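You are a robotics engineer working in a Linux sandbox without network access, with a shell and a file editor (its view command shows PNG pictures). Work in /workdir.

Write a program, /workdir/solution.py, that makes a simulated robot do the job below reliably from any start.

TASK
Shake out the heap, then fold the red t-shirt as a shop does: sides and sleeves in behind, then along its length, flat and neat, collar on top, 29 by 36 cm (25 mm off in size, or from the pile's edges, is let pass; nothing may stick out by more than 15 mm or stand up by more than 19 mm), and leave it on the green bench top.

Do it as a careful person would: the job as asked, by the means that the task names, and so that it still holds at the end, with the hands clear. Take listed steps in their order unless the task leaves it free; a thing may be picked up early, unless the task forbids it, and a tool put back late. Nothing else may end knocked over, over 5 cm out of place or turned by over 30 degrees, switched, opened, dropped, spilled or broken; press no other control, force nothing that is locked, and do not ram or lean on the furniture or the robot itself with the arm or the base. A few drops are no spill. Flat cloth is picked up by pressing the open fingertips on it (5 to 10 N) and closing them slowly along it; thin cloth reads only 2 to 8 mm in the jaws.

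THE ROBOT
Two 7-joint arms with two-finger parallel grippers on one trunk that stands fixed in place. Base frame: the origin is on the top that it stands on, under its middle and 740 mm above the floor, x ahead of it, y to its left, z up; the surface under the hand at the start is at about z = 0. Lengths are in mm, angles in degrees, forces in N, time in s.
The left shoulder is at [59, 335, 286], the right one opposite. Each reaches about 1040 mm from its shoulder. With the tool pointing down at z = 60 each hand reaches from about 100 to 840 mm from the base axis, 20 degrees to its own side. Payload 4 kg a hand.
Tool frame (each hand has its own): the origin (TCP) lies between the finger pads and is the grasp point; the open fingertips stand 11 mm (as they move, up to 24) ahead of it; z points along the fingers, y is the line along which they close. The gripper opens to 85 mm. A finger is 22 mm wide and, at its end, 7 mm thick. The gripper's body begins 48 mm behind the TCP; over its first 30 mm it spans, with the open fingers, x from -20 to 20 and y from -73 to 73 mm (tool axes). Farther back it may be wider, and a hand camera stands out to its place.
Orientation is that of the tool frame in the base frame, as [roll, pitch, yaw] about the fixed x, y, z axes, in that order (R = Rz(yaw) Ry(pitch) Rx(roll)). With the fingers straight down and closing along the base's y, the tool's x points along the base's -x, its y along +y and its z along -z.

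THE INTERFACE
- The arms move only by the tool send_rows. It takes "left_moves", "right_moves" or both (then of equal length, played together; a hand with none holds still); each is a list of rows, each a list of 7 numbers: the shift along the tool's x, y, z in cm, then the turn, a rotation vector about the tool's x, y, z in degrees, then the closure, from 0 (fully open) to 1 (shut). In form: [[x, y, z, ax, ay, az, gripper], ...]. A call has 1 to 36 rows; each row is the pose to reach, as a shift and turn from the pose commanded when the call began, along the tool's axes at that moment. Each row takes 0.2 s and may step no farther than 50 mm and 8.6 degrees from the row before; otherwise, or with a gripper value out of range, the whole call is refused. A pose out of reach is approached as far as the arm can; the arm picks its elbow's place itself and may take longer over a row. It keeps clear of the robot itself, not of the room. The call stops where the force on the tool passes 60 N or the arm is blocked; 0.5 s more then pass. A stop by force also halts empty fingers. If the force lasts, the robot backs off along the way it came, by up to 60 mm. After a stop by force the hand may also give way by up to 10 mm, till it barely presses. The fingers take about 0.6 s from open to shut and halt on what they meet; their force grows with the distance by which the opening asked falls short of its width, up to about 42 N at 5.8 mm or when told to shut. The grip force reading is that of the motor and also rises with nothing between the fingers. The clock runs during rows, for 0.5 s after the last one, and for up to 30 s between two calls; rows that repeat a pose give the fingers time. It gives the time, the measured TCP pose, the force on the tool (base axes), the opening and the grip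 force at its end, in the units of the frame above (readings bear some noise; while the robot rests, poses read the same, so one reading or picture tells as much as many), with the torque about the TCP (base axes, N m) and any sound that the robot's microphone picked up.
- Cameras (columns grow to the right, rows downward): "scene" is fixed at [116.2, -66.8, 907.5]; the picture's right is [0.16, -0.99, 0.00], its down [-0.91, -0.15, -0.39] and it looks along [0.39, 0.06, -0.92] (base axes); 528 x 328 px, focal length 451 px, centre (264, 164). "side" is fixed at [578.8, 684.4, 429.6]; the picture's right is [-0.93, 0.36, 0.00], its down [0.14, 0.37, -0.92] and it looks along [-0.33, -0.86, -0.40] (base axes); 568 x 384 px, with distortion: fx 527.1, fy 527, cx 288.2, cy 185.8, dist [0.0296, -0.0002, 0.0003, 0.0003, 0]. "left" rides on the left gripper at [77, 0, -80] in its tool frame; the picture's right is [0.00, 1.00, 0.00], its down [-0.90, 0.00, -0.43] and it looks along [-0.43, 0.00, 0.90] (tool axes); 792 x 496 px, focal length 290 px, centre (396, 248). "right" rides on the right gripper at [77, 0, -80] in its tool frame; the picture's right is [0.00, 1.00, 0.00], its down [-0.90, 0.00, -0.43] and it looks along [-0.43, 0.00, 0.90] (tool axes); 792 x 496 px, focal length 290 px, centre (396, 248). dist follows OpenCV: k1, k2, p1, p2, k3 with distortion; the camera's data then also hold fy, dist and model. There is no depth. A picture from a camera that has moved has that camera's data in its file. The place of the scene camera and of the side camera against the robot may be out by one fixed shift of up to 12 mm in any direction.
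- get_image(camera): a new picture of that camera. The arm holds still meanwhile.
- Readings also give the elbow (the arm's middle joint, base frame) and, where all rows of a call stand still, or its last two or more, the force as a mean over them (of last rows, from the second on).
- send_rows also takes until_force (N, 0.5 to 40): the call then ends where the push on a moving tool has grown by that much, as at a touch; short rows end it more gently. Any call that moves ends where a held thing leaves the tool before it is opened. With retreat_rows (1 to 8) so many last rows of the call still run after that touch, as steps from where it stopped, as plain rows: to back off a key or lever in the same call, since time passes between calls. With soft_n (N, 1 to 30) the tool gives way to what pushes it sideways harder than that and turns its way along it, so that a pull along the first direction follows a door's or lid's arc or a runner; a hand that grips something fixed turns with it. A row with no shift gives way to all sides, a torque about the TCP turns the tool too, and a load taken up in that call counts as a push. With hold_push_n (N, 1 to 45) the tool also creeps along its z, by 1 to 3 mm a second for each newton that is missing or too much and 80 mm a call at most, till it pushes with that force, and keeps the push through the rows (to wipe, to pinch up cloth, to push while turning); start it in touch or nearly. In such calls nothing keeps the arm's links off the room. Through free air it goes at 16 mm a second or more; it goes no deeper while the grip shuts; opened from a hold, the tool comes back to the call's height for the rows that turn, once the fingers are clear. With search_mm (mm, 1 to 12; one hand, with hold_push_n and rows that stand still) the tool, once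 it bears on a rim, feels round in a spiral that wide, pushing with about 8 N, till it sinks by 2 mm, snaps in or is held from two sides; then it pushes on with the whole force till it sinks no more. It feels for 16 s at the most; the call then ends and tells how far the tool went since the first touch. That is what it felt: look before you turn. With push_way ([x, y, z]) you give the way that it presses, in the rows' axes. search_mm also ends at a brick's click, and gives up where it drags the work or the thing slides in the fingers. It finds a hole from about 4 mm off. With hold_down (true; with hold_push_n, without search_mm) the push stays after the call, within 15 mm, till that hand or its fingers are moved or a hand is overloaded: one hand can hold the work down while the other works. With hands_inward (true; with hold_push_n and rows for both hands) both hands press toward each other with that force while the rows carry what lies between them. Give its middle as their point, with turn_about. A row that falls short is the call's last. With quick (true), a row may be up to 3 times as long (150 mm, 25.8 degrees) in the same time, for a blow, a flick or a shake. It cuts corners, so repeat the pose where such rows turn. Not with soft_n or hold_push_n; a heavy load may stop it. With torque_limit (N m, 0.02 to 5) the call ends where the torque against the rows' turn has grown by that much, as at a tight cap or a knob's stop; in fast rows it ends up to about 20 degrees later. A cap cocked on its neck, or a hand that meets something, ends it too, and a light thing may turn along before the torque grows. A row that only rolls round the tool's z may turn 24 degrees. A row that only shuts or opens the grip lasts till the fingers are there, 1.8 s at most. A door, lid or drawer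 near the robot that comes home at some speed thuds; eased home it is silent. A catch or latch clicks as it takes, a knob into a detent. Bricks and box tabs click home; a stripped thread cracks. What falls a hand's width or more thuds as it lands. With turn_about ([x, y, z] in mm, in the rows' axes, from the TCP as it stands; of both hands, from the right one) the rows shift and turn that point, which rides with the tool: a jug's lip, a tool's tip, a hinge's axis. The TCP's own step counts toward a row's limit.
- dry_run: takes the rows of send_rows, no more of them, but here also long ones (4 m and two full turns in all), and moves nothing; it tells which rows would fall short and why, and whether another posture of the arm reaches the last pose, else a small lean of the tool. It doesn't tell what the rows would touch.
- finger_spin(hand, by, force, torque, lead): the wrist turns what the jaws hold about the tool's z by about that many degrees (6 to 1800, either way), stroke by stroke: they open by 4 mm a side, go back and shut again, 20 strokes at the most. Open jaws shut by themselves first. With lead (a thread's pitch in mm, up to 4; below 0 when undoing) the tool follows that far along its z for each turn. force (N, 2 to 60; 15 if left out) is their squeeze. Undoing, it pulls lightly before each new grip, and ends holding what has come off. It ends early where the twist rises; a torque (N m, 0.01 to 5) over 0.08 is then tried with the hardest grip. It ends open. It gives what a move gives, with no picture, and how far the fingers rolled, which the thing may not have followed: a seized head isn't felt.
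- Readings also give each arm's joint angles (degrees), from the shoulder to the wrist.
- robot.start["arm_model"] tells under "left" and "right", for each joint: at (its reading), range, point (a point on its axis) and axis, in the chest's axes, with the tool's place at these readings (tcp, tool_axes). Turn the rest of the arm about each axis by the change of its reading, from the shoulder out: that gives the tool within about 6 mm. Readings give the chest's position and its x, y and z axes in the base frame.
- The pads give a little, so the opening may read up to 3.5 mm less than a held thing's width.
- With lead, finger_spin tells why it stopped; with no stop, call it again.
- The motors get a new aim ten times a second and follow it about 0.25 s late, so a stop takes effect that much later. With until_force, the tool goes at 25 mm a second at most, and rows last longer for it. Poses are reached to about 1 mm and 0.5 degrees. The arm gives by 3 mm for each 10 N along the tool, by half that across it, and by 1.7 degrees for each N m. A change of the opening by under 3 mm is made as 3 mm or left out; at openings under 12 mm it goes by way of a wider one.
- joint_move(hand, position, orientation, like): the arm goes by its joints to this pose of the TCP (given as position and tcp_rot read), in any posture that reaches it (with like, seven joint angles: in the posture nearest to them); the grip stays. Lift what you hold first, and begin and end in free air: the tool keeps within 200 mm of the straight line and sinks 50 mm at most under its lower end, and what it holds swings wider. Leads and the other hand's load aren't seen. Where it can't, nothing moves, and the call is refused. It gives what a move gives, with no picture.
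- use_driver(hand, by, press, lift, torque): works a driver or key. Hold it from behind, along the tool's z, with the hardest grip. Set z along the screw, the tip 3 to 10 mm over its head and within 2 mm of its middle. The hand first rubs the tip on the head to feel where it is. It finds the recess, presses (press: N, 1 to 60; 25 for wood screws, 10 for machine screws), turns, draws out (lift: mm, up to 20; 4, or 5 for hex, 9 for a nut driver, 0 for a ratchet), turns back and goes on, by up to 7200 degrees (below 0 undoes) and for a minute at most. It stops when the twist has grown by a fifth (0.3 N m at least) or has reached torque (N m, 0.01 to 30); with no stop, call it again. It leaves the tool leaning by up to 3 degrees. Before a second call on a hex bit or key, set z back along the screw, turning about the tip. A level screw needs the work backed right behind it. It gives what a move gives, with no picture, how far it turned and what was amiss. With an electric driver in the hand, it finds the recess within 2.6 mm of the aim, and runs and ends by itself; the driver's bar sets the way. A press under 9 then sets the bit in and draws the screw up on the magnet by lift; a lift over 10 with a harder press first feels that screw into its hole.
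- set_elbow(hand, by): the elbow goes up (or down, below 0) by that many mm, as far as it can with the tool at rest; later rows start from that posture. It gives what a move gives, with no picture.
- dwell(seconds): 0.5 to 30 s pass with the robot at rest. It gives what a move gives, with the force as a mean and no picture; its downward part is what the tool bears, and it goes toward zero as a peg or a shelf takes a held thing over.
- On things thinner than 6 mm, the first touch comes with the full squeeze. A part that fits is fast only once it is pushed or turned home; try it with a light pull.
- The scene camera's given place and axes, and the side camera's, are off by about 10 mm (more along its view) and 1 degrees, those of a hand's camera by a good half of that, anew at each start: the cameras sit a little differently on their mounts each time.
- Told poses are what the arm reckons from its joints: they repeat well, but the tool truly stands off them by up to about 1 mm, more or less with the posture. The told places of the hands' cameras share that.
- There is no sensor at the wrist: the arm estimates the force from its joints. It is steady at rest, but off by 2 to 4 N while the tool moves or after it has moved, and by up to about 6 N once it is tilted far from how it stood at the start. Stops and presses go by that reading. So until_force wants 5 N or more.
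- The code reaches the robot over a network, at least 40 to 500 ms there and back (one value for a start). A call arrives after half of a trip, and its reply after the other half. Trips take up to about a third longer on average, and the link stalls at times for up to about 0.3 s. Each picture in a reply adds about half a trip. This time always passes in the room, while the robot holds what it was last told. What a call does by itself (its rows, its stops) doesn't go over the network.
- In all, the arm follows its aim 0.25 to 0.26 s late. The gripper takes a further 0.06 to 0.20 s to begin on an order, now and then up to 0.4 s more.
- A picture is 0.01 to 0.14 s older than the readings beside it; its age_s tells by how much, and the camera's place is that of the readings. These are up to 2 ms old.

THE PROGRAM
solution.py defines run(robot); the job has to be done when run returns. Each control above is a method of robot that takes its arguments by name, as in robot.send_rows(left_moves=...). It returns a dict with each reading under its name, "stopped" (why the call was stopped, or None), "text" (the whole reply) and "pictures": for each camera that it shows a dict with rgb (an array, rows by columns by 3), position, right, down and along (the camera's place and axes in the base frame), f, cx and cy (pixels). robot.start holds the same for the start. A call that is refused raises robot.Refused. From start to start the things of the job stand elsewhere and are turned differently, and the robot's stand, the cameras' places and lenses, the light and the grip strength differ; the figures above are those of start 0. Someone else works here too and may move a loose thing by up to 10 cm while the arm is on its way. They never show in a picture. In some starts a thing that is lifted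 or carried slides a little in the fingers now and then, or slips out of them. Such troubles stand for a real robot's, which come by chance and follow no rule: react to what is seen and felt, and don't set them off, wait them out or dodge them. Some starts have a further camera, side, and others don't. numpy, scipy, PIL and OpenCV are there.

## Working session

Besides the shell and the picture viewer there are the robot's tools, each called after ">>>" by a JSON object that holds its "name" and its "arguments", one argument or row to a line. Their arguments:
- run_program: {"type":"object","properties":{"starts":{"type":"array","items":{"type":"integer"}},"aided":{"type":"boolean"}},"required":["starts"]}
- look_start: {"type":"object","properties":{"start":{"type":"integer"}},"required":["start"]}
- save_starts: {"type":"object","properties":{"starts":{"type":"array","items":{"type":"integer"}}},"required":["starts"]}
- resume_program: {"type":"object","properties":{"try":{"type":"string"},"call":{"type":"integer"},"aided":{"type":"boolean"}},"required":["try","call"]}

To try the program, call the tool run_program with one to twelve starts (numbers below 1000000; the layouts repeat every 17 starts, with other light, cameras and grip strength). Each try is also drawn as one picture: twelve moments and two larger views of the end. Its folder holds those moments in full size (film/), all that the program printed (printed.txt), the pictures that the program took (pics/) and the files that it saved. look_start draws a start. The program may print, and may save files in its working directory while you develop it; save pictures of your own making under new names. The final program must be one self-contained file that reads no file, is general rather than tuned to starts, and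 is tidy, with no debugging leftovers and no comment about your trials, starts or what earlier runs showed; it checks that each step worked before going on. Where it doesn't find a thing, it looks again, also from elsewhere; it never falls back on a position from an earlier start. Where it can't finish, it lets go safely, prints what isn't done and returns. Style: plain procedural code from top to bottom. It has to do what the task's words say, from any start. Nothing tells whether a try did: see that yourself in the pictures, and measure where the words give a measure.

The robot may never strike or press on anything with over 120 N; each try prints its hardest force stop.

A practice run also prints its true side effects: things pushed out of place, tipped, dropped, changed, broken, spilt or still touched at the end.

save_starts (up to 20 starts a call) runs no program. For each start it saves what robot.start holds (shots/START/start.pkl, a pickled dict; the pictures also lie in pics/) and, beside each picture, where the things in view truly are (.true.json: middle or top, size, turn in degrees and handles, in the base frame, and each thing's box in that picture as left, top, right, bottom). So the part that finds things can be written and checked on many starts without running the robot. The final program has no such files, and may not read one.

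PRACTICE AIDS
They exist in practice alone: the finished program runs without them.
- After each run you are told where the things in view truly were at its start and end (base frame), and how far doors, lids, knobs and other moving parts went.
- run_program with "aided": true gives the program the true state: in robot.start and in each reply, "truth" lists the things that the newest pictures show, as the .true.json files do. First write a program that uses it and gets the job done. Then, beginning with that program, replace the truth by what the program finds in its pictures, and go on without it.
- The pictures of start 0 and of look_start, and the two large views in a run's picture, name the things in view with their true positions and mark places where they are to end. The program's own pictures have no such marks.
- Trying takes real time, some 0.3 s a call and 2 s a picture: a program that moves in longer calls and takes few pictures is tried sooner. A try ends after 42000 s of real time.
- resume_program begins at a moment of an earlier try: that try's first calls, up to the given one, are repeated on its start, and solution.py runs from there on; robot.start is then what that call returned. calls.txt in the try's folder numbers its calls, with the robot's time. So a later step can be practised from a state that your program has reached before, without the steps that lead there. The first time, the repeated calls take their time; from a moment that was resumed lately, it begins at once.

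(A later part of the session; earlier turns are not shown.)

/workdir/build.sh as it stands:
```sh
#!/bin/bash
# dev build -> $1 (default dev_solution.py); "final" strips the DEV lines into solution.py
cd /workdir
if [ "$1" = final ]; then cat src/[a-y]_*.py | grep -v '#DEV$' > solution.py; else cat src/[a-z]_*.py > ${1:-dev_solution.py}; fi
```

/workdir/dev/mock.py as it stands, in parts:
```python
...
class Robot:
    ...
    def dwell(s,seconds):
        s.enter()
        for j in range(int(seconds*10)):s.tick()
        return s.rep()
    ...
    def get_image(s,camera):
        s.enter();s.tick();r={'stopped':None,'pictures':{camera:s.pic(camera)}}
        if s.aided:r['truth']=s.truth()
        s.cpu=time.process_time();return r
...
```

```bash
cd /workdir; cat dev/fl.py; cat dev/x3.py; cat dev/pl.py
```

```text
"""cloth-only fold lab. frame: x = depth from folded edge (0..290), y along the strip: collar tip at y=0, hem at y=-678"""
import sys,os;sys.path.insert(0,'/workdir/dev')
import numpy as np,cv2,copy,cloth as CL
from cloth import f4,draw
from scipy.spatial.transform import Rotation as Rot
class Lab:
    def __init__(s,**k):
        s.c=c=CL.Cloth(**k);P=c.P;s.u=P[:,0];s.d=678-P[:,1];s.g=[];s.ims=[]
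        t=P[:,0]+145;h=c.h*.55;r=7+P[:,2]*h;th=np.clip((11-t)/22,0,1)*np.pi;b=np.maximum(np.abs(t)-11,0)
        c.x=f4(np.c_[9+b-r*np.sin(th),-s.d,7+h+c.h/2-r*np.cos(th)]);s.wait(.8)
    def wait(s,T):s.go([g['p'] for g in s.g],T=T)
    def pick(s,pts,way,jaws=42,r=13):
        "pinch all layers; leading finger stays. pts = middle of the open jaws"
        s.g=[];way=np.r_[way,0.];al=np.cross([0,0,1],way)
        for p in pts:
            p=np.r_[p,0.];d=s.c.x[:,:3]-p;a,b=d@way,d@al;i=np.nonzero((np.abs(a)<jaws/2+3)&(np.abs(b)<r))[0]
            s.g.append(dict(i=i,p=p+way*jaws/2,R=Rot.identity(),l=d[i]-way*jaws/2,l1=np.outer(a[i]*.2,way)+np.outer(b[i],al)+np.outer(d[i,2]*.6+np.maximum(jaws/2+3-np.abs(a[i]),0)*.85,[0,0,1])))
        l0=[g['l'] for g in s.g]
        for k in range(1,26):
            for g,l in zip(s.g,l0):g['l']=l+(g['l1']-l)*k/25
            s.step()
    def step(s):
        if s.g:s.c.step(np.concatenate([g['i'] for g in s.g]),np.vstack([g['p']+g['R'].apply(g['l']) for g in s.g]))
        else:s.c.step()
    def go(s,ps,speed=200,T=None,rot=None):
        a=[g['p'].copy() for g in s.g];ps=[np.array(p,float) for p in ps];R0=[g['R'].as_rotvec() for g in s.g]
        n=max(1,int((T or max(np.linalg.norm(p-q) for p,q in zip(ps,a))/speed)/.02))
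        for k in range(1,n+1):
            for g,p,q,r0 in zip(s.g,ps,a,R0):
                g['p']=q+(p-q)*k/n
                if rot is not None:g['R']=Rot.from_rotvec(r0+(np.radians(rot)-r0)*k/n)
            s.step()
    def by(s,d,**k):s.go([g['p']+d for g in s.g],**k)
    def drop(s,T=.8):s.g=[];s.wait(T)
    def view(s,kind='top',mid=None,label='',sz=300,f=1.):
        c=s.c;m=np.r_[(c.x[:,:2].max(0)+c.x[:,:2].min(0))/2,0] if mid is None else np.array(mid,float)
        if kind in('top','h'):cam=dict(position=m+[0,0,3000],right=np.array([0,-1,0]),down=np.array([-1,0,0]),along=np.array([0,0,-1]))
        elif kind=='bot':cam=dict(position=m+[0,0,-3000],right=np.array([0,-1,0]),down=np.array([1,0,0]),along=np.array([0,0,1]))
        else:
            al={'hem':np.array([0,.92,-.39]),'side':np.array([.97,0,-.24]),'col':np.array([0,-.92,-.39])}[kind];r=np.cross(al,[0,0,1]);r/=np.linalg.norm(r);cam=dict(position=m+[0,0,100]-3000*al,right=r,down=np.cross(al,r),along=al)
        cam.update(f=3000*sz/480*f,cx=sz/2,cy=sz/2);img=np.zeros((sz,sz,4),np.float32)+np.float32([70,110,70,0]);zb=np.zeros((sz,sz),np.float32)
        if kind=='h':
            col=cv2.applyColorMap(np.uint8(np.clip(c.x[:,2]*255/50,0,255))[None],cv2.COLORMAP_TURBO)[0,:,::-1];draw(cam,c.x[:,:3].astype(float),col.astype(float),c.T,img,zb)
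        else:
            CL.draw_cloth(c,cam,img,zb,True);z=1/np.maximum(zb,1e-4);e=np.abs(cv2.Laplacian(z,-1))>3;img[e]*=.55
        im=np.ascontiguousarray(img[...,:3].clip(0,255).astype(np.uint8));cv2.putText(im,label,(2,12),0,.42,(255,255,255));s.ims.append(im)
    def heights(s):
        c=s.c;img=np.zeros((400,400,4),np.float32);zb=np.zeros((400,400),np.float32);m=c.x[:,:2].mean(0)
        CL.raster(f4(np.c_[(c.x[:,:2]-m)/2+200,c.x[:,2]+1]),c.x,c.T,len(c.T),img,zb,400,400);return zb[zb>0]-1
    def stat(s):
        h=s.heights();x=s.c.x;sl=(np.abs(s.u)>250);bd=np.abs(s.u)<150
        out=max(x[bd,0].min()-x[~bd,0].min(),x[~bd,0].max()-x[bd,0].max())
        return f'top {h.max():.0f} med {np.median(h):.0f} up {h.max()-np.median(h):.0f} p98 {np.percentile(h,98)-np.median(h):.0f} sz {np.ptp(x[:,1]):.0f}x{np.ptp(x[:,0]):.0f} out {out:.0f}'
    def at(s,u,d):return s.c.x[np.argsort(np.hypot(s.u-u,s.d-d))[:2],:3].mean(0)
    def mat(s,u,d):
        i=np.argmin(np.hypot(s.u-u,s.d-d));return s.c.x[i,:2]+[u-s.u[i],s.d[i]-d]
    def arc(s,way,radii,path,rest,speed=200,turn=0):
        way=np.r_[way,0.];p0=[g['p'].copy() for g in s.g];ax=np.cross([0,0,1],way)
        for a,b in path:s.go([p+way*a*r+[0,0,max(b*r,rest)] for p,r in zip(p0,radii)],speed,rot=ax*turn*a/2)
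    def f2(s,pt=(338,188),path=((1,.75),(2,0)),turn=170):
        pts=[s.mat(*pt),s.mat(228,658)];s.pick(pts,[-1,0]);s.arc([-1,0],[g['p'][0]-290 for g in s.g],path,9,turn=turn);s.drop()
def sheet(rows,f='/workdir/v/a.png'):
    n=max(map(len,rows));cv2.imwrite(f,np.vstack([np.hstack(r+[r[0]*0]*(n-len(r))) for r in rows])[:,:,::-1])
def pmap(fn,args):
    import multiprocessing as mp
    with mp.Pool(2) as p:return p.map(fn,args,1)
from x2 import *
def low(h,sp=200,ins=35):return lambda L:f3(L,((h*1.2,h),(2-h*1.3,h),(2,0)),ins,speed=sp)
V=[('h.18',low(.18)),('h.27',low(.27)),('h.36',low(.36)),('h.48',low(.48)),('h.36 fast',low(.36,600)),('rise',lambda L:f3(L,((.3,.25),(1.35,.55),(2,0)),35))]
def job(k):
    L0=Lab(**k);L0.f2();out=[f'{k} '+L0.stat()];rows=[[],[]]
    for n,f in V:
        L=copy.deepcopy(L0);h0=L.c.x[L.c.corners[:2],1].mean();r=f(L);L.view('h',label=n+' '+L.stat());rows[1].append(L.ims[0]);out.append(f'  {n:12}'+L.stat()+f' slid {L.c.x[L.c.corners[:2],1].mean()-h0:.0f} cuffs {L.c.x[L.c.corners[2:],:2].round().tolist()}')
    return rows[1:],out
R=pmap(job,[dict(bend=.0005,comp=c,h=2.6,muc=a,mut=b) for c,a,b in((.006,.4,.6),(.01,.7,.6),(.007,.7,.9),(.012,.5,.4))]);sheet([r for a,_ in R for r in a]);print('\n'.join(l for _,o in R for l in o))
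"""planning-only harness: synthetic room for a layout"""
import sys,pickle,json,numpy as np,cv2,importlib.util,os
os.chdir('/tmp')
sp=importlib.util.spec_from_file_location('sol','/workdir/dev_solution.py');S=importlib.util.module_from_spec(sp);sp.loader.exec_module(S);S.log=lambda *a:None;W=S.W
LAY=[0,5,9,12,6,16,13,3,1,4,7,14]
def setup(n):
    d=pickle.load(open(f'/workdir/shots/{n}/start.pkl','rb'));b=json.load(open(f'/workdir/shots/{n}/pics/000_scene.true.json'))['things'][0]
    W.clear();W.update(reply=dict(d),cast={},fix={});S.load_arms(d);ang=S.wrap(b['yaw']-90);ax=S.axes_of(ang);c=ax@b['top'][:2]
    W['bench']=B=dict(angle=ang,axes=ax,front=c[0]-390,wall=c[0]+390,right=c[1]-639,left=c[1]+639)
    back,left=np.moveaxis(S.GRID@ax.T,-1,0);strip=(back>B['front'])&(back<B['wall'])&(left>B['right']);W['top']=strip&(left<B['left']);W['area']=strip&(left<B['left']+85)
    free=(strip&(left<B['left']+60)&(np.hypot(back-B['wall']+263,left-B['left']+1140)>112)).astype(np.uint8)
    for x,y,r in((60,330,50),(60,-330,50),(0,0,60)):free[np.hypot(S.GRID[...,0]-x,S.GRID[...,1]-y)<r]=0
    W['room']=2*(cv2.distanceTransform(free,2,5)-cv2.distanceTransform(1-free,2,5))
def put(h,p,yaw,opening=85,lean=(0,0)):
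    "teleport a hand"
    W['state'][h]=np.r_[p,yaw,opening,lean].astype(float);az=S.azimuth(h,p);W['reply'][h+'_joint angles']=[-az,18,0,58,0,98,float(S.wrap(az-yaw))]
    pl,t=S.tool_poses(h,np.tile(W['state'][h],(8,1)));W['reply'][h+'_joint angles']=S.follow(h,pl[None],t.as_matrix()[None])[0][0,-1]
def px(p):p=np.asarray(p,float);return np.int32(np.stack([240-p[...,1]/3.2,290-p[...,0]/3.2],-1))
def canvas(label):
    Y,X=np.meshgrid((240-np.arange(480))*3.2,(290-np.arange(360))*3.2);c=S.cell_of(np.dstack([X,Y]));im=np.where((W['room'][c]>0)[...,None],np.where(W['top'][c][...,None],[70,110,70],[40,70,110]),[30,30,30]).astype(np.uint8)
    cv2.putText(im,label,(2,14),0,.5,(255,255,255));return im
def sheet(ims,cols=4):
    ims=ims+[ims[0]*0]*(-len(ims)%cols);cv2.imwrite('/workdir/v/a.png',np.vstack([np.hstack(ims[i:i+cols]) for i in range(0,len(ims),cols)]))
def shape(f,collar):return S.spread(f['origin'][None],f['angle'],np.c_[np.maximum(S.OUTLINE[:,0]+145,0),collar*(360-S.OUTLINE[:,1])])[0]
if __name__=='__main__':
    ims=[]
    for n in LAY:
        setup(n);F={c:S.plan_frame(c) for c in(1,-1)};im=canvas(f"{n} "+' | '.join(f"c{f['cost']:.0f} d{f['depth']} a{f['angle']:.0f}" for f in F.values()));L=S.plan_lane()
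        for c,col in((1,(80,80,255)),(-1,(255,200,80))):cv2.polylines(im,[px(shape(F[c],c))],True,col)
        cv2.polylines(im,[px(S.spread(L['origin'][None],L['angle'],[(0,-420),(0,420)])[0])],False,(255,255,255));ims.append(im)
    sheet(ims)
```

```bash
cd /workdir; cp solution.py dev/wave2_solution.py; cat > solution.py <<'E'
import time
def run(robot):
    t=time.time()
    print("begin",time.strftime("%H:%M:%S"),sorted(robot.start.keys()))
    for k in range(3):
        robot.get_image(camera="scene"); robot.dwell(seconds=3)
    print("end",time.strftime("%H:%M:%S"),time.time()-t)
E
sed -n 60,92p runs/010_start11/calls.txt | cut -c1-110; grep -h '    T ' runs/010_start11/log.txt | awk '{print $(NF-1)}' | tr '\n' ' '; grep -hE '^(strip|pile|edge)' runs/010_*/log.txt
```

```text
60 134.6 s get_image
61 141.7 s send_rows
62 145.5 s send_rows
63 146.3 s set_elbow
64 147.2 s set_elbow
65 147.2 s get_image
66 147.3 s get_image
67 147.5 s get_image
68 147.5 s get_image
69 151.0 s send_rows
70 151.1 s get_image
71 151.1 s get_image
72 155.8 s send_rows
73 157.9 s send_rows
74 157.9 s get_image
75 158.0 s get_image
76 158.1 s get_image
77 160.6 s send_rows
78 160.6 s get_image
79 160.7 s get_image
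80 160.8 s get_image
81 162.3 s send_rows
82 162.3 s get_image
83 162.4 s get_image
84 162.5 s get_image
85 164.4 s send_rows
86 166.8 s send_rows
87 167.7 s set_elbow
88 168.5 s set_elbow
89 168.6 s get_image
90 168.7 s get_image
91 168.8 s get_image
92 168.9 s get_image
0.12 0.12 0.12 0.12 0.12 0.12 0.11 0.06 0.06 0.25 0.25 0.25 0.15 0.14 0.14 0.12 0.11 0.11 0.12 0.11 0.66 0.66 0.66 0.65 0.12 0.13 0.11 0.11 0.77 0.77 0.77 0.75 0.14 0.13 0.75 0.75 0.75 0.73 0.59 0.55 0.56 0.56 0.56 0.56 0.56 0.55 0.33 0.29 0.29 0.29 0.29 edge [9, -22] bow 11 share 0.91
edge [3, 11] bow 3 share 1.0
strip [672, 296] [16, 2] [7, 2]
pile [334, 307] [2, 2] [4, 2]
edge [3, 19] bow 6 share 0.94
strip [657, 300] [18, 2] [26, 16]
pile [343, 322] [3, 11] [19, 9]
edge [11, -56] bow 5 share 1.0
edge [21, 17] bow 12 share 1.0
strip [667, 286] [18, 4] [18, 11]
strip [660, 294] [20, 6] [15, 7]
edge [-31, 14] bow 32 share 0.73
edge [6, 10] bow 2 share 1.0
strip [668, 284] [16, 2] [5, 3]
pile [318, 304] [2, 6] [4, 2]
```

>>> {"name": "resume_program", "arguments": {
  "try": "010_start11",
  "call": 1,
  "aided": true
}}

```text
start 11: the program ran to its end; ended at 18 s after 6 calls; force stops 0; side effects: none; picture: runs/011_start11/film.png
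truly, at the start (base frame, mm): green bench top top [348.0, -199.0, 0.0], turned 90.0 degrees; red t-shirt middle [526.0, 229.0, 44.0], its own corners (two of the hem, then the upper outer ends) [[620.0, 236.0, 4.0], [515.0, 209.0, 2.0], [608.0, 356.0, 12.0], [594.0, 167.0, 1.0]], the middle of its top edge [415.0, 262.0, 4.0], 12% lying open
truly, at the end (base frame, mm): green bench top top [348.0, -199.0, 0.0], turned 90.0 degrees; red t-shirt middle [526.0, 229.0, 44.0], its own corners (two of the hem, then the upper outer ends) [[620.0, 236.0, 4.0], [515.0, 209.0, 2.0], [608.0, 356.0, 12.0], [594.0, 167.0, 1.0]], the middle of its top edge [415.0, 262.0, 4.0], 12% lying open; twine spool middle [588.0, 575.0, 39.0], turned 90.0 degrees; blue shorts middle [475.0, -700.0, 33.0], its own corners (two of the hem, then the upper outer ends) [[520.0, -711.0, 1.0], [511.0, -581.0, 1.0], [407.0, -582.0, 6.0], [381.0, -731.0, 2.0]], the middle of its top edge [454.0, -625.0, 1.0], 18% lying open
begin 12:56:53 ['arm_model', 'chest axes', 'chest position', 'clock', "left joints allow a turn about the tool's z of", 'left_elbow', 'left_force', 'left_grasp_force', 'left_gripper_width', 'left_joint angles', 'left_position', 'left_tcp_rot', 'left_torque', 'pictures', "right joints allow a turn about the tool's z of", 'right_elbow', 'right_force', 'right_grasp_force', 'right_gripper_width', 'right_joint angles', 'right_position', 'right_tcp_rot', 'right_torque', 'stopped', 'text', 'truth']
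end 12:57:30 36.95021843910217
```

>>> {"name": "resume_program", "arguments": {
  "try": "010_start2",
  "call": 1,
  "aided": true
}}

```text
start 2: the program ran to its end; ended at 17 s after 6 calls; force stops 0; side effects: none; picture: runs/012_start2/film.png
truly, at the start (base frame, mm): green bench top top [348.0, -199.0, 0.0], turned 90.0 degrees; red t-shirt middle [524.0, 241.0, 44.0], its own corners (two of the hem, then the upper outer ends) [[617.0, 224.0, 5.0], [508.0, 226.0, 2.0], [636.0, 343.0, 12.0], [573.0, 165.0, 1.0]], the middle of its top edge [426.0, 303.0, 4.0], 12% lying open
truly, at the end (base frame, mm): green bench top top [348.0, -199.0, 0.0], turned 90.0 degrees; red t-shirt middle [524.0, 241.0, 44.0], its own corners (two of the hem, then the upper outer ends) [[617.0, 224.0, 5.0], [508.0, 226.0, 2.0], [636.0, 343.0, 12.0], [573.0, 165.0, 1.0]], the middle of its top edge [426.0, 303.0, 4.0], 12% lying open; twine spool middle [588.0, 575.0, 39.0], turned 90.0 degrees; blue shorts middle [475.0, -700.0, 33.0], its own corners (two of the hem, then the upper outer ends) [[520.0, -711.0, 1.0], [511.0, -581.0, 1.0], [407.0, -582.0, 6.0], [381.0, -731.0, 2.0]], the middle of its top edge [454.0, -625.0, 1.0], 18% lying open
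begin 12:59:16 ['arm_model', 'chest axes', 'chest position', 'clock', "left joints allow a turn about the tool's z of", 'left_elbow', 'left_force', 'left_grasp_force', 'left_gripper_width', 'left_joint angles', 'left_position', 'left_tcp_rot', 'left_torque', 'pictures', "right joints allow a turn about the tool's z of", 'right_elbow', 'right_force', 'right_grasp_force', 'right_gripper_width', 'right_joint angles', 'right_position', 'right_tcp_rot', 'right_torque', 'stopped', 'text', 'truth']
end 12:59:55 38.821494340896606
```

```bash
cd /workdir; cp dev/wave2_solution.py solution.py; cat dev/x2.py; cat dev/x4.py; cat dev/cloth.py | head -90
```

```text
from fl import *
def f3(L,path,inset=30,turn=170,speed=200):
    x=L.c.x;lo,hi=np.percentile(x[np.abs(x[:,1]+120)<60,0],[0,100]);y=-(45 if inset<40 else 41+(inset-30)*.33)-12
    L.pick([(lo+inset,y),(hi-inset,y)],[0,-1]);r=[g['p'][1]+357 for g in L.g];L.arc([0,-1],r,path,18,turn=turn,speed=speed);L.drop()
def hemflip(L,path,speed=250):
    x=L.c.x;lo,hi=np.percentile(x[x[:,1]<-620,0],[0,100]);y=x[:,1].min()+21
    L.pick([(lo+45,y),(hi-45,y)],[0,1]);L.arc([0,1],[-360-g['p'][1] for g in L.g],((1,.8),(2,0)),18,turn=170);L.drop();s=L.stat()
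    L.pick([(lo+35,-66),(hi-35,-66)],[0,-1]);L.arc([0,-1],[g['p'][1]+350 for g in L.g],path,22,turn=170,speed=speed);L.drop();return s
OLD=((1,.92),(1.52,.62),(1.92,.11),(2,0))
V=[('old',lambda L:f3(L,OLD)),('tri.8',lambda L:f3(L,((1,.8),(2,0)))),('tri.6',lambda L:f3(L,((.9,.6),(2,0)))),('tri.4',lambda L:f3(L,((.5,.4),(1.4,.4),(2,0)))),('tri.7 in55',lambda L:f3(L,((1,.7),(2,0)),55)),('flip',lambda L:hemflip(L,((1,.85),(2,0))))]
def job(k):
    L0=Lab(**k);e=L0.c.x[L0.c.x[:,0]<25,2].max();L0.f2();out=[f'{k} edge {e:.0f} '+L0.stat()];rows=[[],[]]
    for n,f in V:
        L=copy.deepcopy(L0);r=f(L);L.view(label=n);L.view('h',label=L.stat());rows[0].append(L.ims[0]);rows[1].append(L.ims[1]);out.append(f'  {n:12}'+L.stat()+f' | {r or ""}')
    return rows,out
if __name__=='__main__':
    R=pmap(job,[dict(bend=b,comp=c,h=2.6) for b,c in((.0005,.006),(.0004,.014))]);sheet([r for a,_ in R for r in a]);print('\n'.join(l for _,o in R for l in o))
from fl import *
def flat(**k):
    L=Lab(**k);c=L.c;c.x=f4(np.c_[L.u+145,-L.d,c.h*1.1+c.P[:,2]*c.h*.55]);c.v*=0;L.wait(.3);return L
def G(L,x,z,**k):L.go([[x,g['p'][1],z] for g in L.g],**k)
def zlay(L,extra=0):
    L.pick([(290,-64),(290,-656)],[0,1],r=12)
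    for g,y in zip(L.g,(-64,-656)):g['y']=y
    L.go([[220,g['y'],60] for g in L.g]);G(L,220,590,speed=250);L.wait(1);L.view('side',mid=(145,-340,250),f=.6)
    G(L,235+extra,520);G(L,0,300);L.view('hem',mid=(145,-340,100),f=.8);G(L,290,20);L.drop()
def mid(L,inset=45,h=390,low=30):
    x=L.c.x;lo,hi=np.percentile(x[np.abs(x[:,1]+357)<40,0],[0,100]);L.pick([(lo+inset,-336),(hi-inset,-336)],[0,-1])
    L.by([0,0,h],speed=230);L.wait(.7);L.view('side',mid=(145,-357,100));L.view('hem',mid=(145,-357,100))
    L.by([0,-40,-60]);L.by([0,-(h-60)-low,-(h-60)+12]);L.drop()
def job(k):
    L=flat(**k);zlay(L);o=[str(k),L.stat()];L.view('top',f=.65,label=L.stat());L.view('bot',f=.65);mid(L);L.view(label=L.stat());L.view('h');L.view('bot');o.append(L.stat());return L.ims[1:],o
if __name__=='__main__':
    R=pmap(job,[dict(bend=.0005,comp=c,h=2.6,muc=a,mut=b) for c,a,b in((.006,.4,.6),(.01,.7,.6),(.004,.7,.9),(.012,.5,.4))]);sheet([[cv2.resize(i,(240,240),interpolation=cv2.INTER_AREA) for i in a] for a,_ in R]);print('\n'.join(l for _,o in R for l in o))
import numpy as np,cv2
from scipy.spatial import Delaunay
from jit import *
f4=lambda a:np.ascontiguousarray(np.c_[a,np.zeros(len(a))],np.float32)
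@jit
def boxes(x:V,v:V,el:I,k:int,n:int,lo:V,hi:V,vm:float,dt:float,pad:float):
    for e in range(n):
        a=1e9;b=-1e9
        for j in range(k):
            i=el[e*k+j];p=x[i];q=p+(v[i]-vm)*dt
            a=min(a,min(p,q));b=max(b,max(p,q))
        lo[e]=a-pad;hi[e]=b+pad
@jit
def sweep(lo:V,hi:V,kl:F,kh:F,ids:I,n:int,ne:int,nt:int,el:I,rest:V,out:I,cap:int):
    m=0
    for a in range(n):
        la=lo[a];ha=hi[a];top=kh[a];ia=ids[a]
        for b in range(a+1,n):
            if kl[b]>top:break
            if anylt(min(ha-lo[b],hi[b]-la),0.0):continue
            ib=ids[b];p=ia;q=ib
            if ne>0:
                i0=el[p*2];i1=el[p*2+1];j0=el[q*2];j1=el[q*2+1]
                if i0==j0 or i0==j1 or i1==j0 or i1==j1:continue
                i2=j0;i3=j1
            else:
                if p<nt:p=ib;q=ia
                if p<nt or q>=nt:continue
                i0=p-nt;i1=el[q*3];i2=el[q*3+1];i3=el[q*3+2]
                if i0==i1 or i0==i2 or i0==i3:continue
            if m<cap:
                out[m*4]=i0;out[m*4+1]=i1;out[m*4+2]=i2;out[m*4+3]=i3;m+=1
    return m
@jit
def narrow(x:V,v:V,gh:I,c:I,n:int,ee:int,ci:I,cw:V,cn:V,m:int,cap:int,h:float,dt:float):
    for k in range(n):
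        i0=c[k*4];i1=c[k*4+1];i2=c[k*4+2];i3=c[k*4+3]
        if ee>0:
            d1=x[i1]-x[i0];d2=x[i3]-x[i2];r=x[i0]-x[i2]
            a=dot(d1,d1);e=dot(d2,d2);b=dot(d1,d2);f=dot(d2,r);g=dot(d1,r);den=a*e-b*b+1.0
            s=(b*f-g*e)/den
            if s<-0.05 or s>1.05:continue
            t=(a*f-b*g)/den
            if t<-0.05 or t>1.05:continue
            s=min(max(s,0.0),1.0);t=min(max((b*s+f)/e,0.0),1.0);s=min(max((b*t-g)/a,0.0),1.0)
            w0=1.0-s;w1=s;w2=t-1.0;w3=-t;nn=r+d1*s-d2*t
        else:
            d1=x[i2]-x[i1];d2=x[i3]-x[i1];r=x[i0]-x[i1]
            a=dot(d1,d1);e=dot(d2,d2);b=dot(d1,d2);f=dot(d2,r);g=dot(d1,r);den=a*e-b*b+0.001
            s=(g*e-b*f)/den;t=(a*f-b*g)/den
            if min(min(s,t),1.0-s-t)<-0.25:continue
            if s<0.0:s=0.0;t=min(max(f/e,0.0),1.0)
            elif t<0.0:t=0.0;s=min(max(g/a,0.0),1.0)
            elif s+t>1.0:t=min(max((f-g-b+a)/(a+e-b-b),0.0),1.0);s=1.0-t
            w0=1.0;w1=s+t-1.0;w2=-s;w3=-t;nn=r-d1*s-d2*t
        dd=sqrt(dot(nn,nn)+1e-9);nn=nn/dd
        vr=dot(nn,v[i0]*w0+v[i1]*w1+v[i2]*w2+v[i3]*w3)
        if dd+min(vr,0.0)*dt*1.5>h+1.5:continue
        if m<cap:
            ci[m*4]=i0;ci[m*4+1]=i1;ci[m*4+2]=i2;ci[m*4+3]=i3
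            cw[m*4]=w0;cw[m*4+1]=w1;cw[m*4+2]=w2;cw[m*4+3]=w3;cn[m]=nn;m+=1
    return m
@jit
def untangle(x:V,lo:V,hi:V,kl:F,kh:F,ids:I,n:int,nt:int,T:I,ed:I,eo:I,gh:I,G:V):
    m=0
    for a in range(n):
        la=lo[a];ha=hi[a];top=kh[a];ia=ids[a]
        for b in range(a+1,n):
            if kl[b]>top:break
            if anylt(min(ha-lo[b],hi[b]-la),0.0):continue
            p=ia;q=ids[b]
            if p<nt:p=q;q=ia
            if p<nt or q>=nt:continue
            p-=nt;i0=ed[p*2];i1=ed[p*2+1];j0=T[q*3];j1=T[q*3+1];j2=T[q*3+2]
            if i0==j0 or i0==j1 or i0==j2 or i1==j0 or i1==j1 or i1==j2:continue
            d1=x[j1]-x[j0];d2=x[j2]-x[j0];nn=cross(d1,d2);r=x[i0]-x[j0];E=x[i1]-x[i0];en=dot(E,nn)
            t=-dot(r,nn)/(en+1e-9)
            if t<0.0 or t>1.0:continue
            r=r+E*t;k=dot(nn,nn)+1e-9;s=dot(cross(r,d2),nn)/k;u=dot(cross(d1,r),nn)/k
            if min(min(s,u),1.0-s-u)<0.0:continue
            m+=1;gh[i0]=4;gh[i1]=4;gh[j0]=4;gh[j1]=4;gh[j2]=4;g=0.0
            for j in range(2):
                if eo[p*2+j]>=0:
                    o=x[eo[p*2+j]]-x[i0];M=cross(E,o);R=cross(nn,M);R=R/sqrt(dot(R,R)+1e-9)
                    if dot(cross(E,R),M)<0.0:R=-R
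                    g+=R-nn*dot(E,R)/(en+1e-9)
            g=g/sqrt(dot(g,g)+1.0)
            G[i0]+=g*(1.0-t);G[i1]+=g*t;G[j0]-=g*(1.0-s-u);G[j1]-=g*s;G[j2]-=g*u
    return m
@jit
```

```bash
cd /workdir; cat dev/mock.py; cat dev/m2.sh
```

```text
import sys,os,pickle,json,time,importlib.util,numpy as np,cv2
sys.path.insert(0,'/workdir/dev')
from kin import *
import cloth as CL
from cloth import f4,draw,soup
HB=np.array([[0,45,-60,28],[0,-45,-60,28],[0,0,-100,44],[80,0,-82,22],[-45,0,-110,24],[55,24,-155,26],[55,-24,-155,26],[0,0,-170,46],[0,0,-240,50],[0,0,-310,54]],float)
def tipz(w):return 11+53*(np.cos(np.arcsin((w/2-5.1)/57))-.755)
BT=np.array([[0,1,3],[0,3,2],[4,5,7],[4,7,6],[0,1,5],[0,5,4],[2,3,7],[2,7,6],[0,2,6],[0,6,4],[1,3,7],[1,7,5]])
BV=np.array([[a,b,c] for a in(-1,1) for b in(-1,1) for c in(-1,1)])
def box(c,h):return (c+BV*h)[BT]
def tube(a,b,r,n=10):
    a,b=np.array(a,float),np.array(b,float);d=(b-a)/np.linalg.norm(b-a);u=np.cross(d,[.3,.5,.81]);u/=np.linalg.norm(u);v=np.cross(d,u);t=np.linspace(0,2*np.pi,n+1);o=r*(np.outer(np.cos(t),u)+np.outer(np.sin(t),v));T=[]
    m=max(1,int(np.linalg.norm(b-a)/70));L=np.linspace(a,b,m+1)
    for i in range(n):
        for p,q in zip(L,L[1:]):T+=[[p+o[i],p+o[i+1],q+o[i]],[q+o[i],q+o[i+1],p+o[i+1]]]
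        T+=[[a,a+o[i],a+o[i+1]],[b,b+o[i],b+o[i+1]]]
    return np.array(T)
def heap(seed):
    f=f'/workdir/dev/heaps/{seed}.npy'
    if not os.path.exists(f):
        os.makedirs('/workdir/dev/heaps',exist_ok=True);c=CL.Cloth();rng=np.random.default_rng(seed)
        if seed%2:c.x[:,0]*=-1;c.x[:,2]=10-c.x[:,2]
        i=np.argsort(np.linalg.norm(c.P[:,:2]-c.P[rng.integers(c.n),:2],axis=1))[:2];a=c.x[i,:3].copy();m=a.mean(0)
        for k in range(170):c.step(i,a+(np.array([0,0,900])-m)*min(1,(k+1)/130))
        c.pl=f4(np.array([[0,0,1.]]+[[np.cos(t),np.sin(t),0] for t in np.arange(8)*np.pi/4]))
        for k in range(200):
            c.pd=np.float32([c.h/2]+[-max(120,330-4*k)]*8);c.step(i,a-m+[50*np.cos(k*.09),50*np.sin(k*.13),900-k*3.9])
        c.pl=c.pl[:1].copy();c.pd=c.pd[:1].copy()
        for k in range(60):c.step()
        np.save(f,c.x)
    return np.load(f)
class Robot:
    class Refused(Exception):pass
    def __init__(s,n,seed=0,aided=True,state=None,**ck):
        d=pickle.load(open(f'/workdir/shots/{n}/start.pkl','rb'));s.M=d['arm_model'];s.clock=0;s.aided=aided;s.rng=rng=np.random.default_rng(seed*100+n)
        tr=json.load(open(f'/workdir/shots/{n}/pics/000_scene.true.json'))['things'];s.b=b=tr[0];a=np.radians(b['yaw'])
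        s.u=np.array([np.cos(a),np.sin(a),0]);s.v=np.array([np.sin(a),-np.cos(a),0]);s.wall=s.v@b['top']+390;s.end=s.u@b['top']+639
        s.c=c=CL.Cloth(**ck);x=heap(seed)[:,:3];x=Rot.from_euler('z',rng.uniform(0,6.3)).apply(x-x.mean(0)*[1,1,0])+np.array(tr[1]['centre'])*[1,1,0];x-=s.v*max(0,(x@s.v).max()-s.wall+5);c.x=f4(x)
        if state is not None:c.x=f4(state(s))
        c.pl=f4(np.array([[0,0,1],-s.v]));c.pd=np.float32([c.h/2,-s.wall+2])
        s.q={h:np.array(d[h+'_joint angles']) for h in('left','right')};s.cmd={h:fk(s.M[h],s.q[h])[:2] for h in s.q};s.w={h:85. for h in s.q};s.g={h:85. for h in s.q};s.held={h:None for h in s.q};s.w0=dict(s.w)
        s.cams={k:v for k,v in d['pictures'].items() if k in('scene','side')};s.err={k:(rng.normal(0,3 if k in s.q else 7,3),Rot.from_rotvec(rng.normal(0,.3 if k in s.q else .6,3),degrees=True).as_matrix()) for k in d['pictures']}
        s.still=99;s.awake=0;s.film=[];s.ev=[];s.cpu=None;s.comp=0;s.lastsp=None;s.slip=float(os.environ.get('SLIP',0));s.lost=False;s.layers=1;s.sticky=None
        s.fixed=np.array([[60,y,z,48] for y in(330,-330) for z in range(0,300,30)]+[[0,0,z,48] for z in(0,30,60,90)]+[[-.2*(z-90),0,z,22] for z in range(110,900,25)],float)
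        s.start={**s.rep(),'arm_model':s.M,'chest position':[0,0,286.],'pictures':{k:s.pic(k) for k in d['pictures']}};s.cpu=time.process_time()
    def truth(s):
        c=s.c;x=c.x[:,:3].astype(float);m=np.zeros((400,400),np.uint8)
        for t in ((x[:,:2]-x[:,:2].mean(0))/4+200)[c.T].astype(np.int32):cv2.fillConvexPoly(m,t,1)
        A=c.P[c.T[c.side>0],:2];u,v=A[:,1]-A[:,0],A[:,2]-A[:,0];A=np.abs(u[:,0]*v[:,1]-u[:,1]*v[:,0]).sum()/2
        return [s.b,dict(name='red t-shirt',centre=x.mean(0).round().tolist(),own_corners=x[c.corners].round().tolist(),neck=x[c.neck].round().tolist(),top_z=round(x[:,2].max()),lies_open=round(m.sum()*16/A,2))]
    def rep(s,stopped=None):
        r={'stopped':stopped,'clock':round(s.clock,1),'pictures':{},'text':''}
        if s.aided:r['truth']=s.truth()
        F=s.forces()
        for h in s.q:
            p,Rm,P,A=fk(s.M[h],s.q[h]);r[h+'_position']=np.round(p,1).tolist();r[h+'_tcp_rot']=Rot.from_matrix(Rm).as_euler('xyz',degrees=True).round(1).tolist();r[h+'_force']=(F[h]+s.rng.normal(0,1.0,3)).round(1).tolist()
            r[h+'_gripper_width']=round(max(s.w[h],4.3 if s.held[h] else 0),1);r[h+'_joint angles']=s.q[h].round(1).tolist();r[h+'_elbow']=P[3].tolist()
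        s.cpu=time.process_time();return r
    def forces(s):
        F={h:np.zeros(3) for h in s.q}
        if all(s.held.values()):
            i,j=s.held['left'][0],s.held['right'][0];c=s.c;d=c.x[i,None,:3]-c.x[j,:3];L=np.linalg.norm(d,axis=2);e=(L-np.linalg.norm(c.P[i,None,:2]-c.P[j,:2],axis=2)*1.01).max()
            f=max(0,e)*.3*d.mean((0,1))/L.mean();F={'left':-f,'right':f}
        for h in s.q:
            p,Rm,_,_=fk(s.M[h],s.q[h]);F[h][2]+=max(0,3-(p+Rm[:,2]*tipz(s.w[h]))[2])*3.3
        return F
    def balls(s,h):
        p,Rm,P,A=fk(s.M[h],s.q[h]);B=[np.c_[p+HB[:,:3]@Rm.T,HB[:,3]]]
        for a,b in((P[5],P[3]),(P[3],P[1])):B.append(np.c_[np.linspace(a,b,7)[1:],[48]*6])
        return np.vstack(B),p,Rm
    def tick(s,T=.1):
        "advance 0.1 s to the present q"
        c=s.c;n=int(round(T/.02));B={h:s.balls(h) for h in s.q};pin=[];goal=[]
        for h in s.q:
            _,p,Rm=B[h];w=s.w[h];s.w[h]+=np.clip(s.g[h]-w,-140*T,140*T);loc=(c.x[:,:3]-p)@Rm
            if s.held[h] and s.w[h]>w and s.w[h]>9:s.held[h]=None
            if s.w[h]<w and w>8 and not s.held[h]:
                tz=tipz(w);k=(np.abs(loc[:,0])<14)&(np.abs(loc[:,1])<w/2+3)&(loc[:,2]<tz+(1 if p[2]>45 else 4))&(loc[:,2]>tz-40)
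                if k.any():
                    i=np.nonzero(k)[0];s.held[h]=(i,loc[i].copy(),w,p[2]<45);s.ev.append(f'{s.clock:.1f} {h} holds {len(i)} at {c.P[i].mean(0).round().tolist()} spread {np.ptp(c.P[i,:2],axis=0).round().tolist()}')
            if s.held[h] and s.slip and s.w[h]<1 and p[2]>80 and s.rng.random()<s.slip*T:s.held[h]=None;s.lost=True;s.ev.append(f'{s.clock:.1f} {h} SLIP')
            if s.held[h]:
                i,l,w0,flat=s.held[h];k=max(s.w[h],9)/w0;l2=l*[1,k,1];l2[:,2]+=tipz(s.w[h])-tipz(w0)
                if flat:l2[:,2]-=np.maximum(w0/2+3-np.abs(l[:,1]),0)*np.sqrt(max(0,1-k*k))*.9
                pin+=list(i);goal+=list(p+l2@Rm.T)
        if all(s.held.values()) and np.linalg.norm(s.forces()['left'][:2])>30:h=('left','right')[s.rng.integers(2)];s.held[h]=None;s.lost=True;s.ev.append(f'{s.clock:.1f} {h} TORN');pin=[];goal=[]
        sp=np.vstack([B['left'][0],B['right'][0],s.fixed]);old=s.lastsp if s.lastsp is not None else sp;s.lastsp=sp;s.clock+=T
        for h in s.q:
            b=B[h][0];gap=min((s.wall-b[:,:3]@s.v-b[:,3]).min(),(b[:,:3]@s.u-b[:,3]-s.end+1278).min(),(b[:,2]-b[:,3]).min())
            if gap<0 and not(s.ev and 'HIT' in s.ev[-1]):s.ev.append(f'{s.clock:.1f} {h} HIT room {gap:.0f}')
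        a,b=B['left'][0],B['right'][0];gap=(np.linalg.norm(a[:,None,:3]-b[:,:3],axis=2)-a[:,3:]-b[:,3]).min()
        if gap<0 and not(s.ev and 'HIT' in s.ev[-1]):s.ev.append(f'{s.clock:.1f} HIT arms {gap:.0f}')
        nearby=min(np.linalg.norm(c.x[::5,:3]-B[h][1],axis=1).min() for h in s.q)<70
        if pin or nearby:s.still=min(s.still,0)
        if s.still<.8:
            s.awake+=T;pin=np.array(pin,int);a=c.x[pin,:3].copy();x0=c.x.copy();sv=f4((sp-old)[:,:3]/T)
            for k in range(n):c.step(pin,a+(np.array(goal).reshape(-1,3)-a)*(k+1)/n,f4(old[:,:3]+(sp-old)[:,:3]*k/n),sv,np.float32(sp[:,3]-6))
            s.still=s.still+T if np.abs(c.x-x0).max()<3 else 0
    def enter(s):
        t=time.process_time()-s.cpu;s.comp+=t
        for k in range(int(np.ceil(min(t,3)/.1))):s.tick()
    def snap(s):
        cam=dict(position=np.array([380,0,2600.])+s.u*(s.end-640)*.5,right=-s.u,down=-s.v,along=np.array([0,0,-1.]),f=640,cx=160,cy=100);cam['position']=s.u*(s.end-500)+s.v*(s.wall-370)+[0,0,2600]
        im=s.render(cam,(320,220),True,thin=True);cv2.putText(im,f'{s.clock:.0f}',(2,12),0,.45,(255,255,255));s.film.append(im)
    def send_rows(s,left_moves=None,right_moves=None,quick=False,hold_push_n=None,until_force=None,**k):
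        s.enter();mv={h:np.array(m) for h,m in(('left',left_moves),('right',right_moves)) if m is not None};n=len(list(mv.values())[0]);c0=dict(s.cmd);stop=None
        for h,m in mv.items():
            z=np.vstack([np.zeros(7),m]);R=Rot.from_rotvec(z[:,3:6],degrees=True);k=3 if quick else 1;da=np.degrees((R[:-1].inv()*R[1:]).magnitude()).max();dp=np.linalg.norm(np.diff(z[:,:3],axis=0),axis=1).max()
            if n>36 or len(m)!=n or dp>5*k or da>8.6*k or m[:,6].min()<0 or m[:,6].max()>1:raise s.Refused(f'row too long {dp} {da}')
        for i in range(n):
            q1={};dq=0
            for h,m in mv.items():
                p=c0[h][0]+c0[h][1]@m[i,:3]*10;R=c0[h][1]@Rot.from_rotvec(m[i,3:6],degrees=True).as_matrix();s.g[h]=85*(1-m[i,6])
                if hold_push_n:p[2]=1-R[2,2]*tipz(s.g[h])
                q1[h],e=ik(s.M[h],s.q[h],p,R,8);s.cmd[h]=(p,R) if e<3 else fk(s.M[h],q1[h])[:2];dq=max(dq,np.abs(q1[h]-s.q[h]).max())
                if e>5 and not(s.ev and 'SHORT' in s.ev[-1]):s.ev.append(f'{s.clock:.1f} {h} SHORT {e:.0f} {q1[h].round()}')
            k=max(2,int(np.ceil(dq/7.5)));q0=dict(s.q)
            for j in range(k):
                for h in q1:s.q[h]=q0[h]+(q1[h]-q0[h])*(j+1)/k
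                s.tick()
            f=max(np.linalg.norm(x) for x in s.forces().values())
            if f>60 or(until_force and f>until_force):stop='force';break
            if s.lost:stop='the held thing left the tool';s.lost=False;break
        if stop:s.cmd={h:fk(s.M[h],s.q[h])[:2] for h in s.q}
        for j in range(6):s.tick()
        s.snap();return s.rep(stop)
    def dwell(s,seconds):
        s.enter()
        for j in range(int(seconds*10)):s.tick()
        return s.rep()
    def set_elbow(s,hand,by):
        s.enter();m=s.M[hand];q=s.q[hand];p,R,P,A=fk(m,q);z0=P[3,2];sg=np.sign(by)
        for it in range(150):
            _,_,P,A=fk(m,q);nv=np.linalg.svd(jac(p,P,A))[2][-1];z=[fk(m,q+nv*d)[2][3,2] for d in(1.5,-1.5)];k=int(np.argmax(np.array(z)*sg))
            if (z[k]-P[3,2])*sg<=0 or (P[3,2]-z0)*sg>=abs(by):break
            q,_=ik(m,q+nv*(1.5,-1.5)[k],p,R)
        s.q[hand]=q
        for j in range(16):s.tick()
        return s.rep()
    def joint_move(s,hand,position,orientation,like):
        s.enter();s.q[hand],e=ik(s.M[hand],np.array(like,float),np.array(position),Rot.from_euler('xyz',orientation,degrees=True).as_matrix(),60);s.lastsp=None
        for j in range(50):s.tick()
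        return s.rep()
    def render(s,cam,size,tint=False,thin=False):
        W,H=size;X,Y=np.meshgrid((np.arange(W,dtype=np.float32)-cam['cx'])/cam['f'],(np.arange(H,dtype=np.float32)-cam['cy'])/cam['f']);o=cam['position']
        comp=lambda a:X*np.float32(cam['right']@a)+Y*np.float32(cam['down']@a)+np.float32(cam['along']@a)
        du,dv,dz=comp(s.u),comp(s.v),comp(np.array([0,0,1.]));t=np.where(dz<-1e-4,-o[2]/np.minimum(dz,-1e-4),1e5);tw=np.where(dv>1e-4,(s.wall-o@s.v)/np.maximum(dv,1e-4),1e5);tt=np.minimum(t,tw)
        U,Vv,Z=o@s.u+du*tt,o@s.v+dv*tt,o[2]+dz*tt;lab=np.where(tw<t,np.where(Z<240,1,2),np.where((Vv<s.wall-780)|(U<s.end-1278)|(tt>9e4),3,np.where(U>s.end,4,0)))
        img=np.float32([[72,102,72,0],[66,32,10,0],[112,108,80,0],[80,72,55,0],[100,48,22,0]])[lab];zb=(1/tt).astype(np.float32)
        if not thin:
            if not hasattr(s,'tex'):s.tex=sum(cv2.resize(s.rng.normal(0,a,(n,n)).astype(np.float32),(700,700),interpolation=cv2.INTER_CUBIC) for n,a in((15,.05),(40,.035),(100,.025),(250,.012)))
            img*=(1+cv2.remap(s.tex,np.float32(U/3+350),np.float32(Vv/3+350),1,borderMode=cv2.BORDER_REFLECT))[...,None]
        CL.draw_cloth(s.c,cam,img,zb,tint);parts=[(tube([0,0,0],[0,0,90],48),120),(tube([0,0,90],[-160,0,900],16),70),(tube(s.u*(s.end-1140)+s.v*(s.wall-263),s.u*(s.end-1140)+s.v*(s.wall-263)+[0,0,60],105),[50,68,105])]
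        for h in s.q:
            p,Rm,P,A=fk(s.M[h],s.q[h]);w=s.w[h];tz=tipz(w);k=.3 if thin else 1
            parts+=[(tube(P[0]*[1,1,0],P[1]+[0,0,40],46),170),(tube(P[1],P[3],46*k),170),(tube(P[3],P[5],44*k),170),(tube(P[5],p-Rm[:,2]*142,42*k),170)]
            G=[tube([0,0,-142],[0,0,-66],30*k)]+[box(np.array([0,g*(w/2+4),tz-19]),[11,4,19]) for g in(1,-1)]+[tube([0,g*(w/2+10),tz-38],[0,g*(w/4+42),-62],12) for g in(1,-1)]
            if np.linalg.norm(p-o)>130:G+=[box(np.array([80,0,-85]),[14,14,14]),box(np.array([50,0,-155]),[28*k,45*k,12])]
            parts.append((np.vstack(G)@Rm.T+p,35))
        for T,col in parts:
            n=np.cross(T[:,1]-T[:,0],T[:,2]-T[:,0]);sh=.6+.4*np.abs(n@[.3,.25,.92])/(np.linalg.norm(n,axis=1)+1e-9);draw(cam,T.reshape(-1,3),np.repeat(sh[:,None]*np.ones(3)*col,3,0),np.arange(T.size//3).reshape(-1,3),img,zb)
        if not thin:img=cv2.GaussianBlur(img,(0,0),.8)+s.rng.normal(0,2,(H,W,1)).astype(np.float32)
        return np.ascontiguousarray(img[...,:3].clip(0,255).astype(np.uint8))
    def pic(s,k):
        if k in s.q:
            p,R,_,_=fk(s.M[k],s.q[k]);cam=dict(position=p+R@[77,0,-80],right=R@[0,1.,0],down=R@[-.9021,0,-.4315],along=R@[-.4315,0,.9021],f=289.5,cx=396.,cy=248.);size=(792,496)
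        else:cam={a:b for a,b in s.cams[k].items() if a not in('rgb','dist')};R=np.eye(3);size=s.cams[k]['rgb'].shape[1::-1]
        d,E=s.err[k];E=R@E@R.T;true={**cam,'position':cam['position']+R@d,**{a:E@cam[a] for a in('right','down','along')}}
        return {**cam,'age_s':.05,'rgb':s.render(true,size)}
    def get_image(s,camera):
        s.enter();s.tick();r={'stopped':None,'pictures':{camera:s.pic(camera)}}
        if s.aided:r['truth']=s.truth()
        s.cpu=time.process_time();return r
    def preset(s,W,frame,stage,pictures):
        c=int(os.environ.get('HUNG',0))
        if not c:return frame,stage,pictures
        frame=W['frames'][c];P=s.c.P;L=P[:,1].max();t=P[:,0]+145;z=3+1.6*P[:,2]+np.clip(-t/8+.5,0,1)*(7-3.2*P[:,2]);b=np.abs(t)
        xy=frame['origin']+np.c_[b,c*(P[:,1]-L+378)]@frame['axes'];s.c.x=f4(np.c_[xy,z]);s.c.v*=0
        for k in range(40):s.c.step()
        return frame,'hung',None
    def savefilm(s,f,cols=5,last=40):
        F=s.film[-last:] or [np.zeros((220,320,3),np.uint8)];F=F+[F[0]*0]*(-len(F)%cols);cv2.imwrite(f,np.vstack([np.hstack(F[i:i+cols]) for i in range(0,len(F),cols)])[:,:,::-1])
def load(f):
    sp=importlib.util.spec_from_file_location('sol',f);m=importlib.util.module_from_spec(sp);sp.loader.exec_module(m);return m
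if __name__=='__main__':
    m=load(os.path.abspath(sys.argv[1]));n,seed=int(sys.argv[2]),int(sys.argv[3]);d=f'/workdir/loc/{n}_{seed}';os.makedirs(d,exist_ok=True);os.chdir(d);os.system('rm -f *')
    r=Robot(n,seed);t0=time.time()
    try:m.run(r)
    finally:
        r.savefilm('film.png');print(*r.ev,sep='\n');print('clock',round(r.clock),'awake',round(r.awake),'compute',round(r.comp,1),'real',round(time.time()-t0))
#!/bin/bash
# m2.sh "layout seed" ... : run mocks two at a time, print short logs
cd /workdir; ./build.sh
printf '%s\n' "$@" | xargs -P2 -I{} sh -c 'set -- {}; OMP_NUM_THREADS=1 OPENBLAS_NUM_THREADS=1 python3 dev/mock.py dev_solution.py $1 $2 > loc/o_$1_$2.txt 2>&1'
for a in "$@"; do set -- $a; echo "######## $a"; grep -E '^(frame|shift|joint_move|=====|TROUBLE|chord|fit|edge|side|strip|pile|neck|risk [0-9][0-9]|choose.*risk [1-9][0-9])' loc/$1_$2/log.txt | grep -v ^neck | cut -c1-${W:-150} | head -${N:-32}; grep -v holds loc/o_$1_$2.txt; done
```

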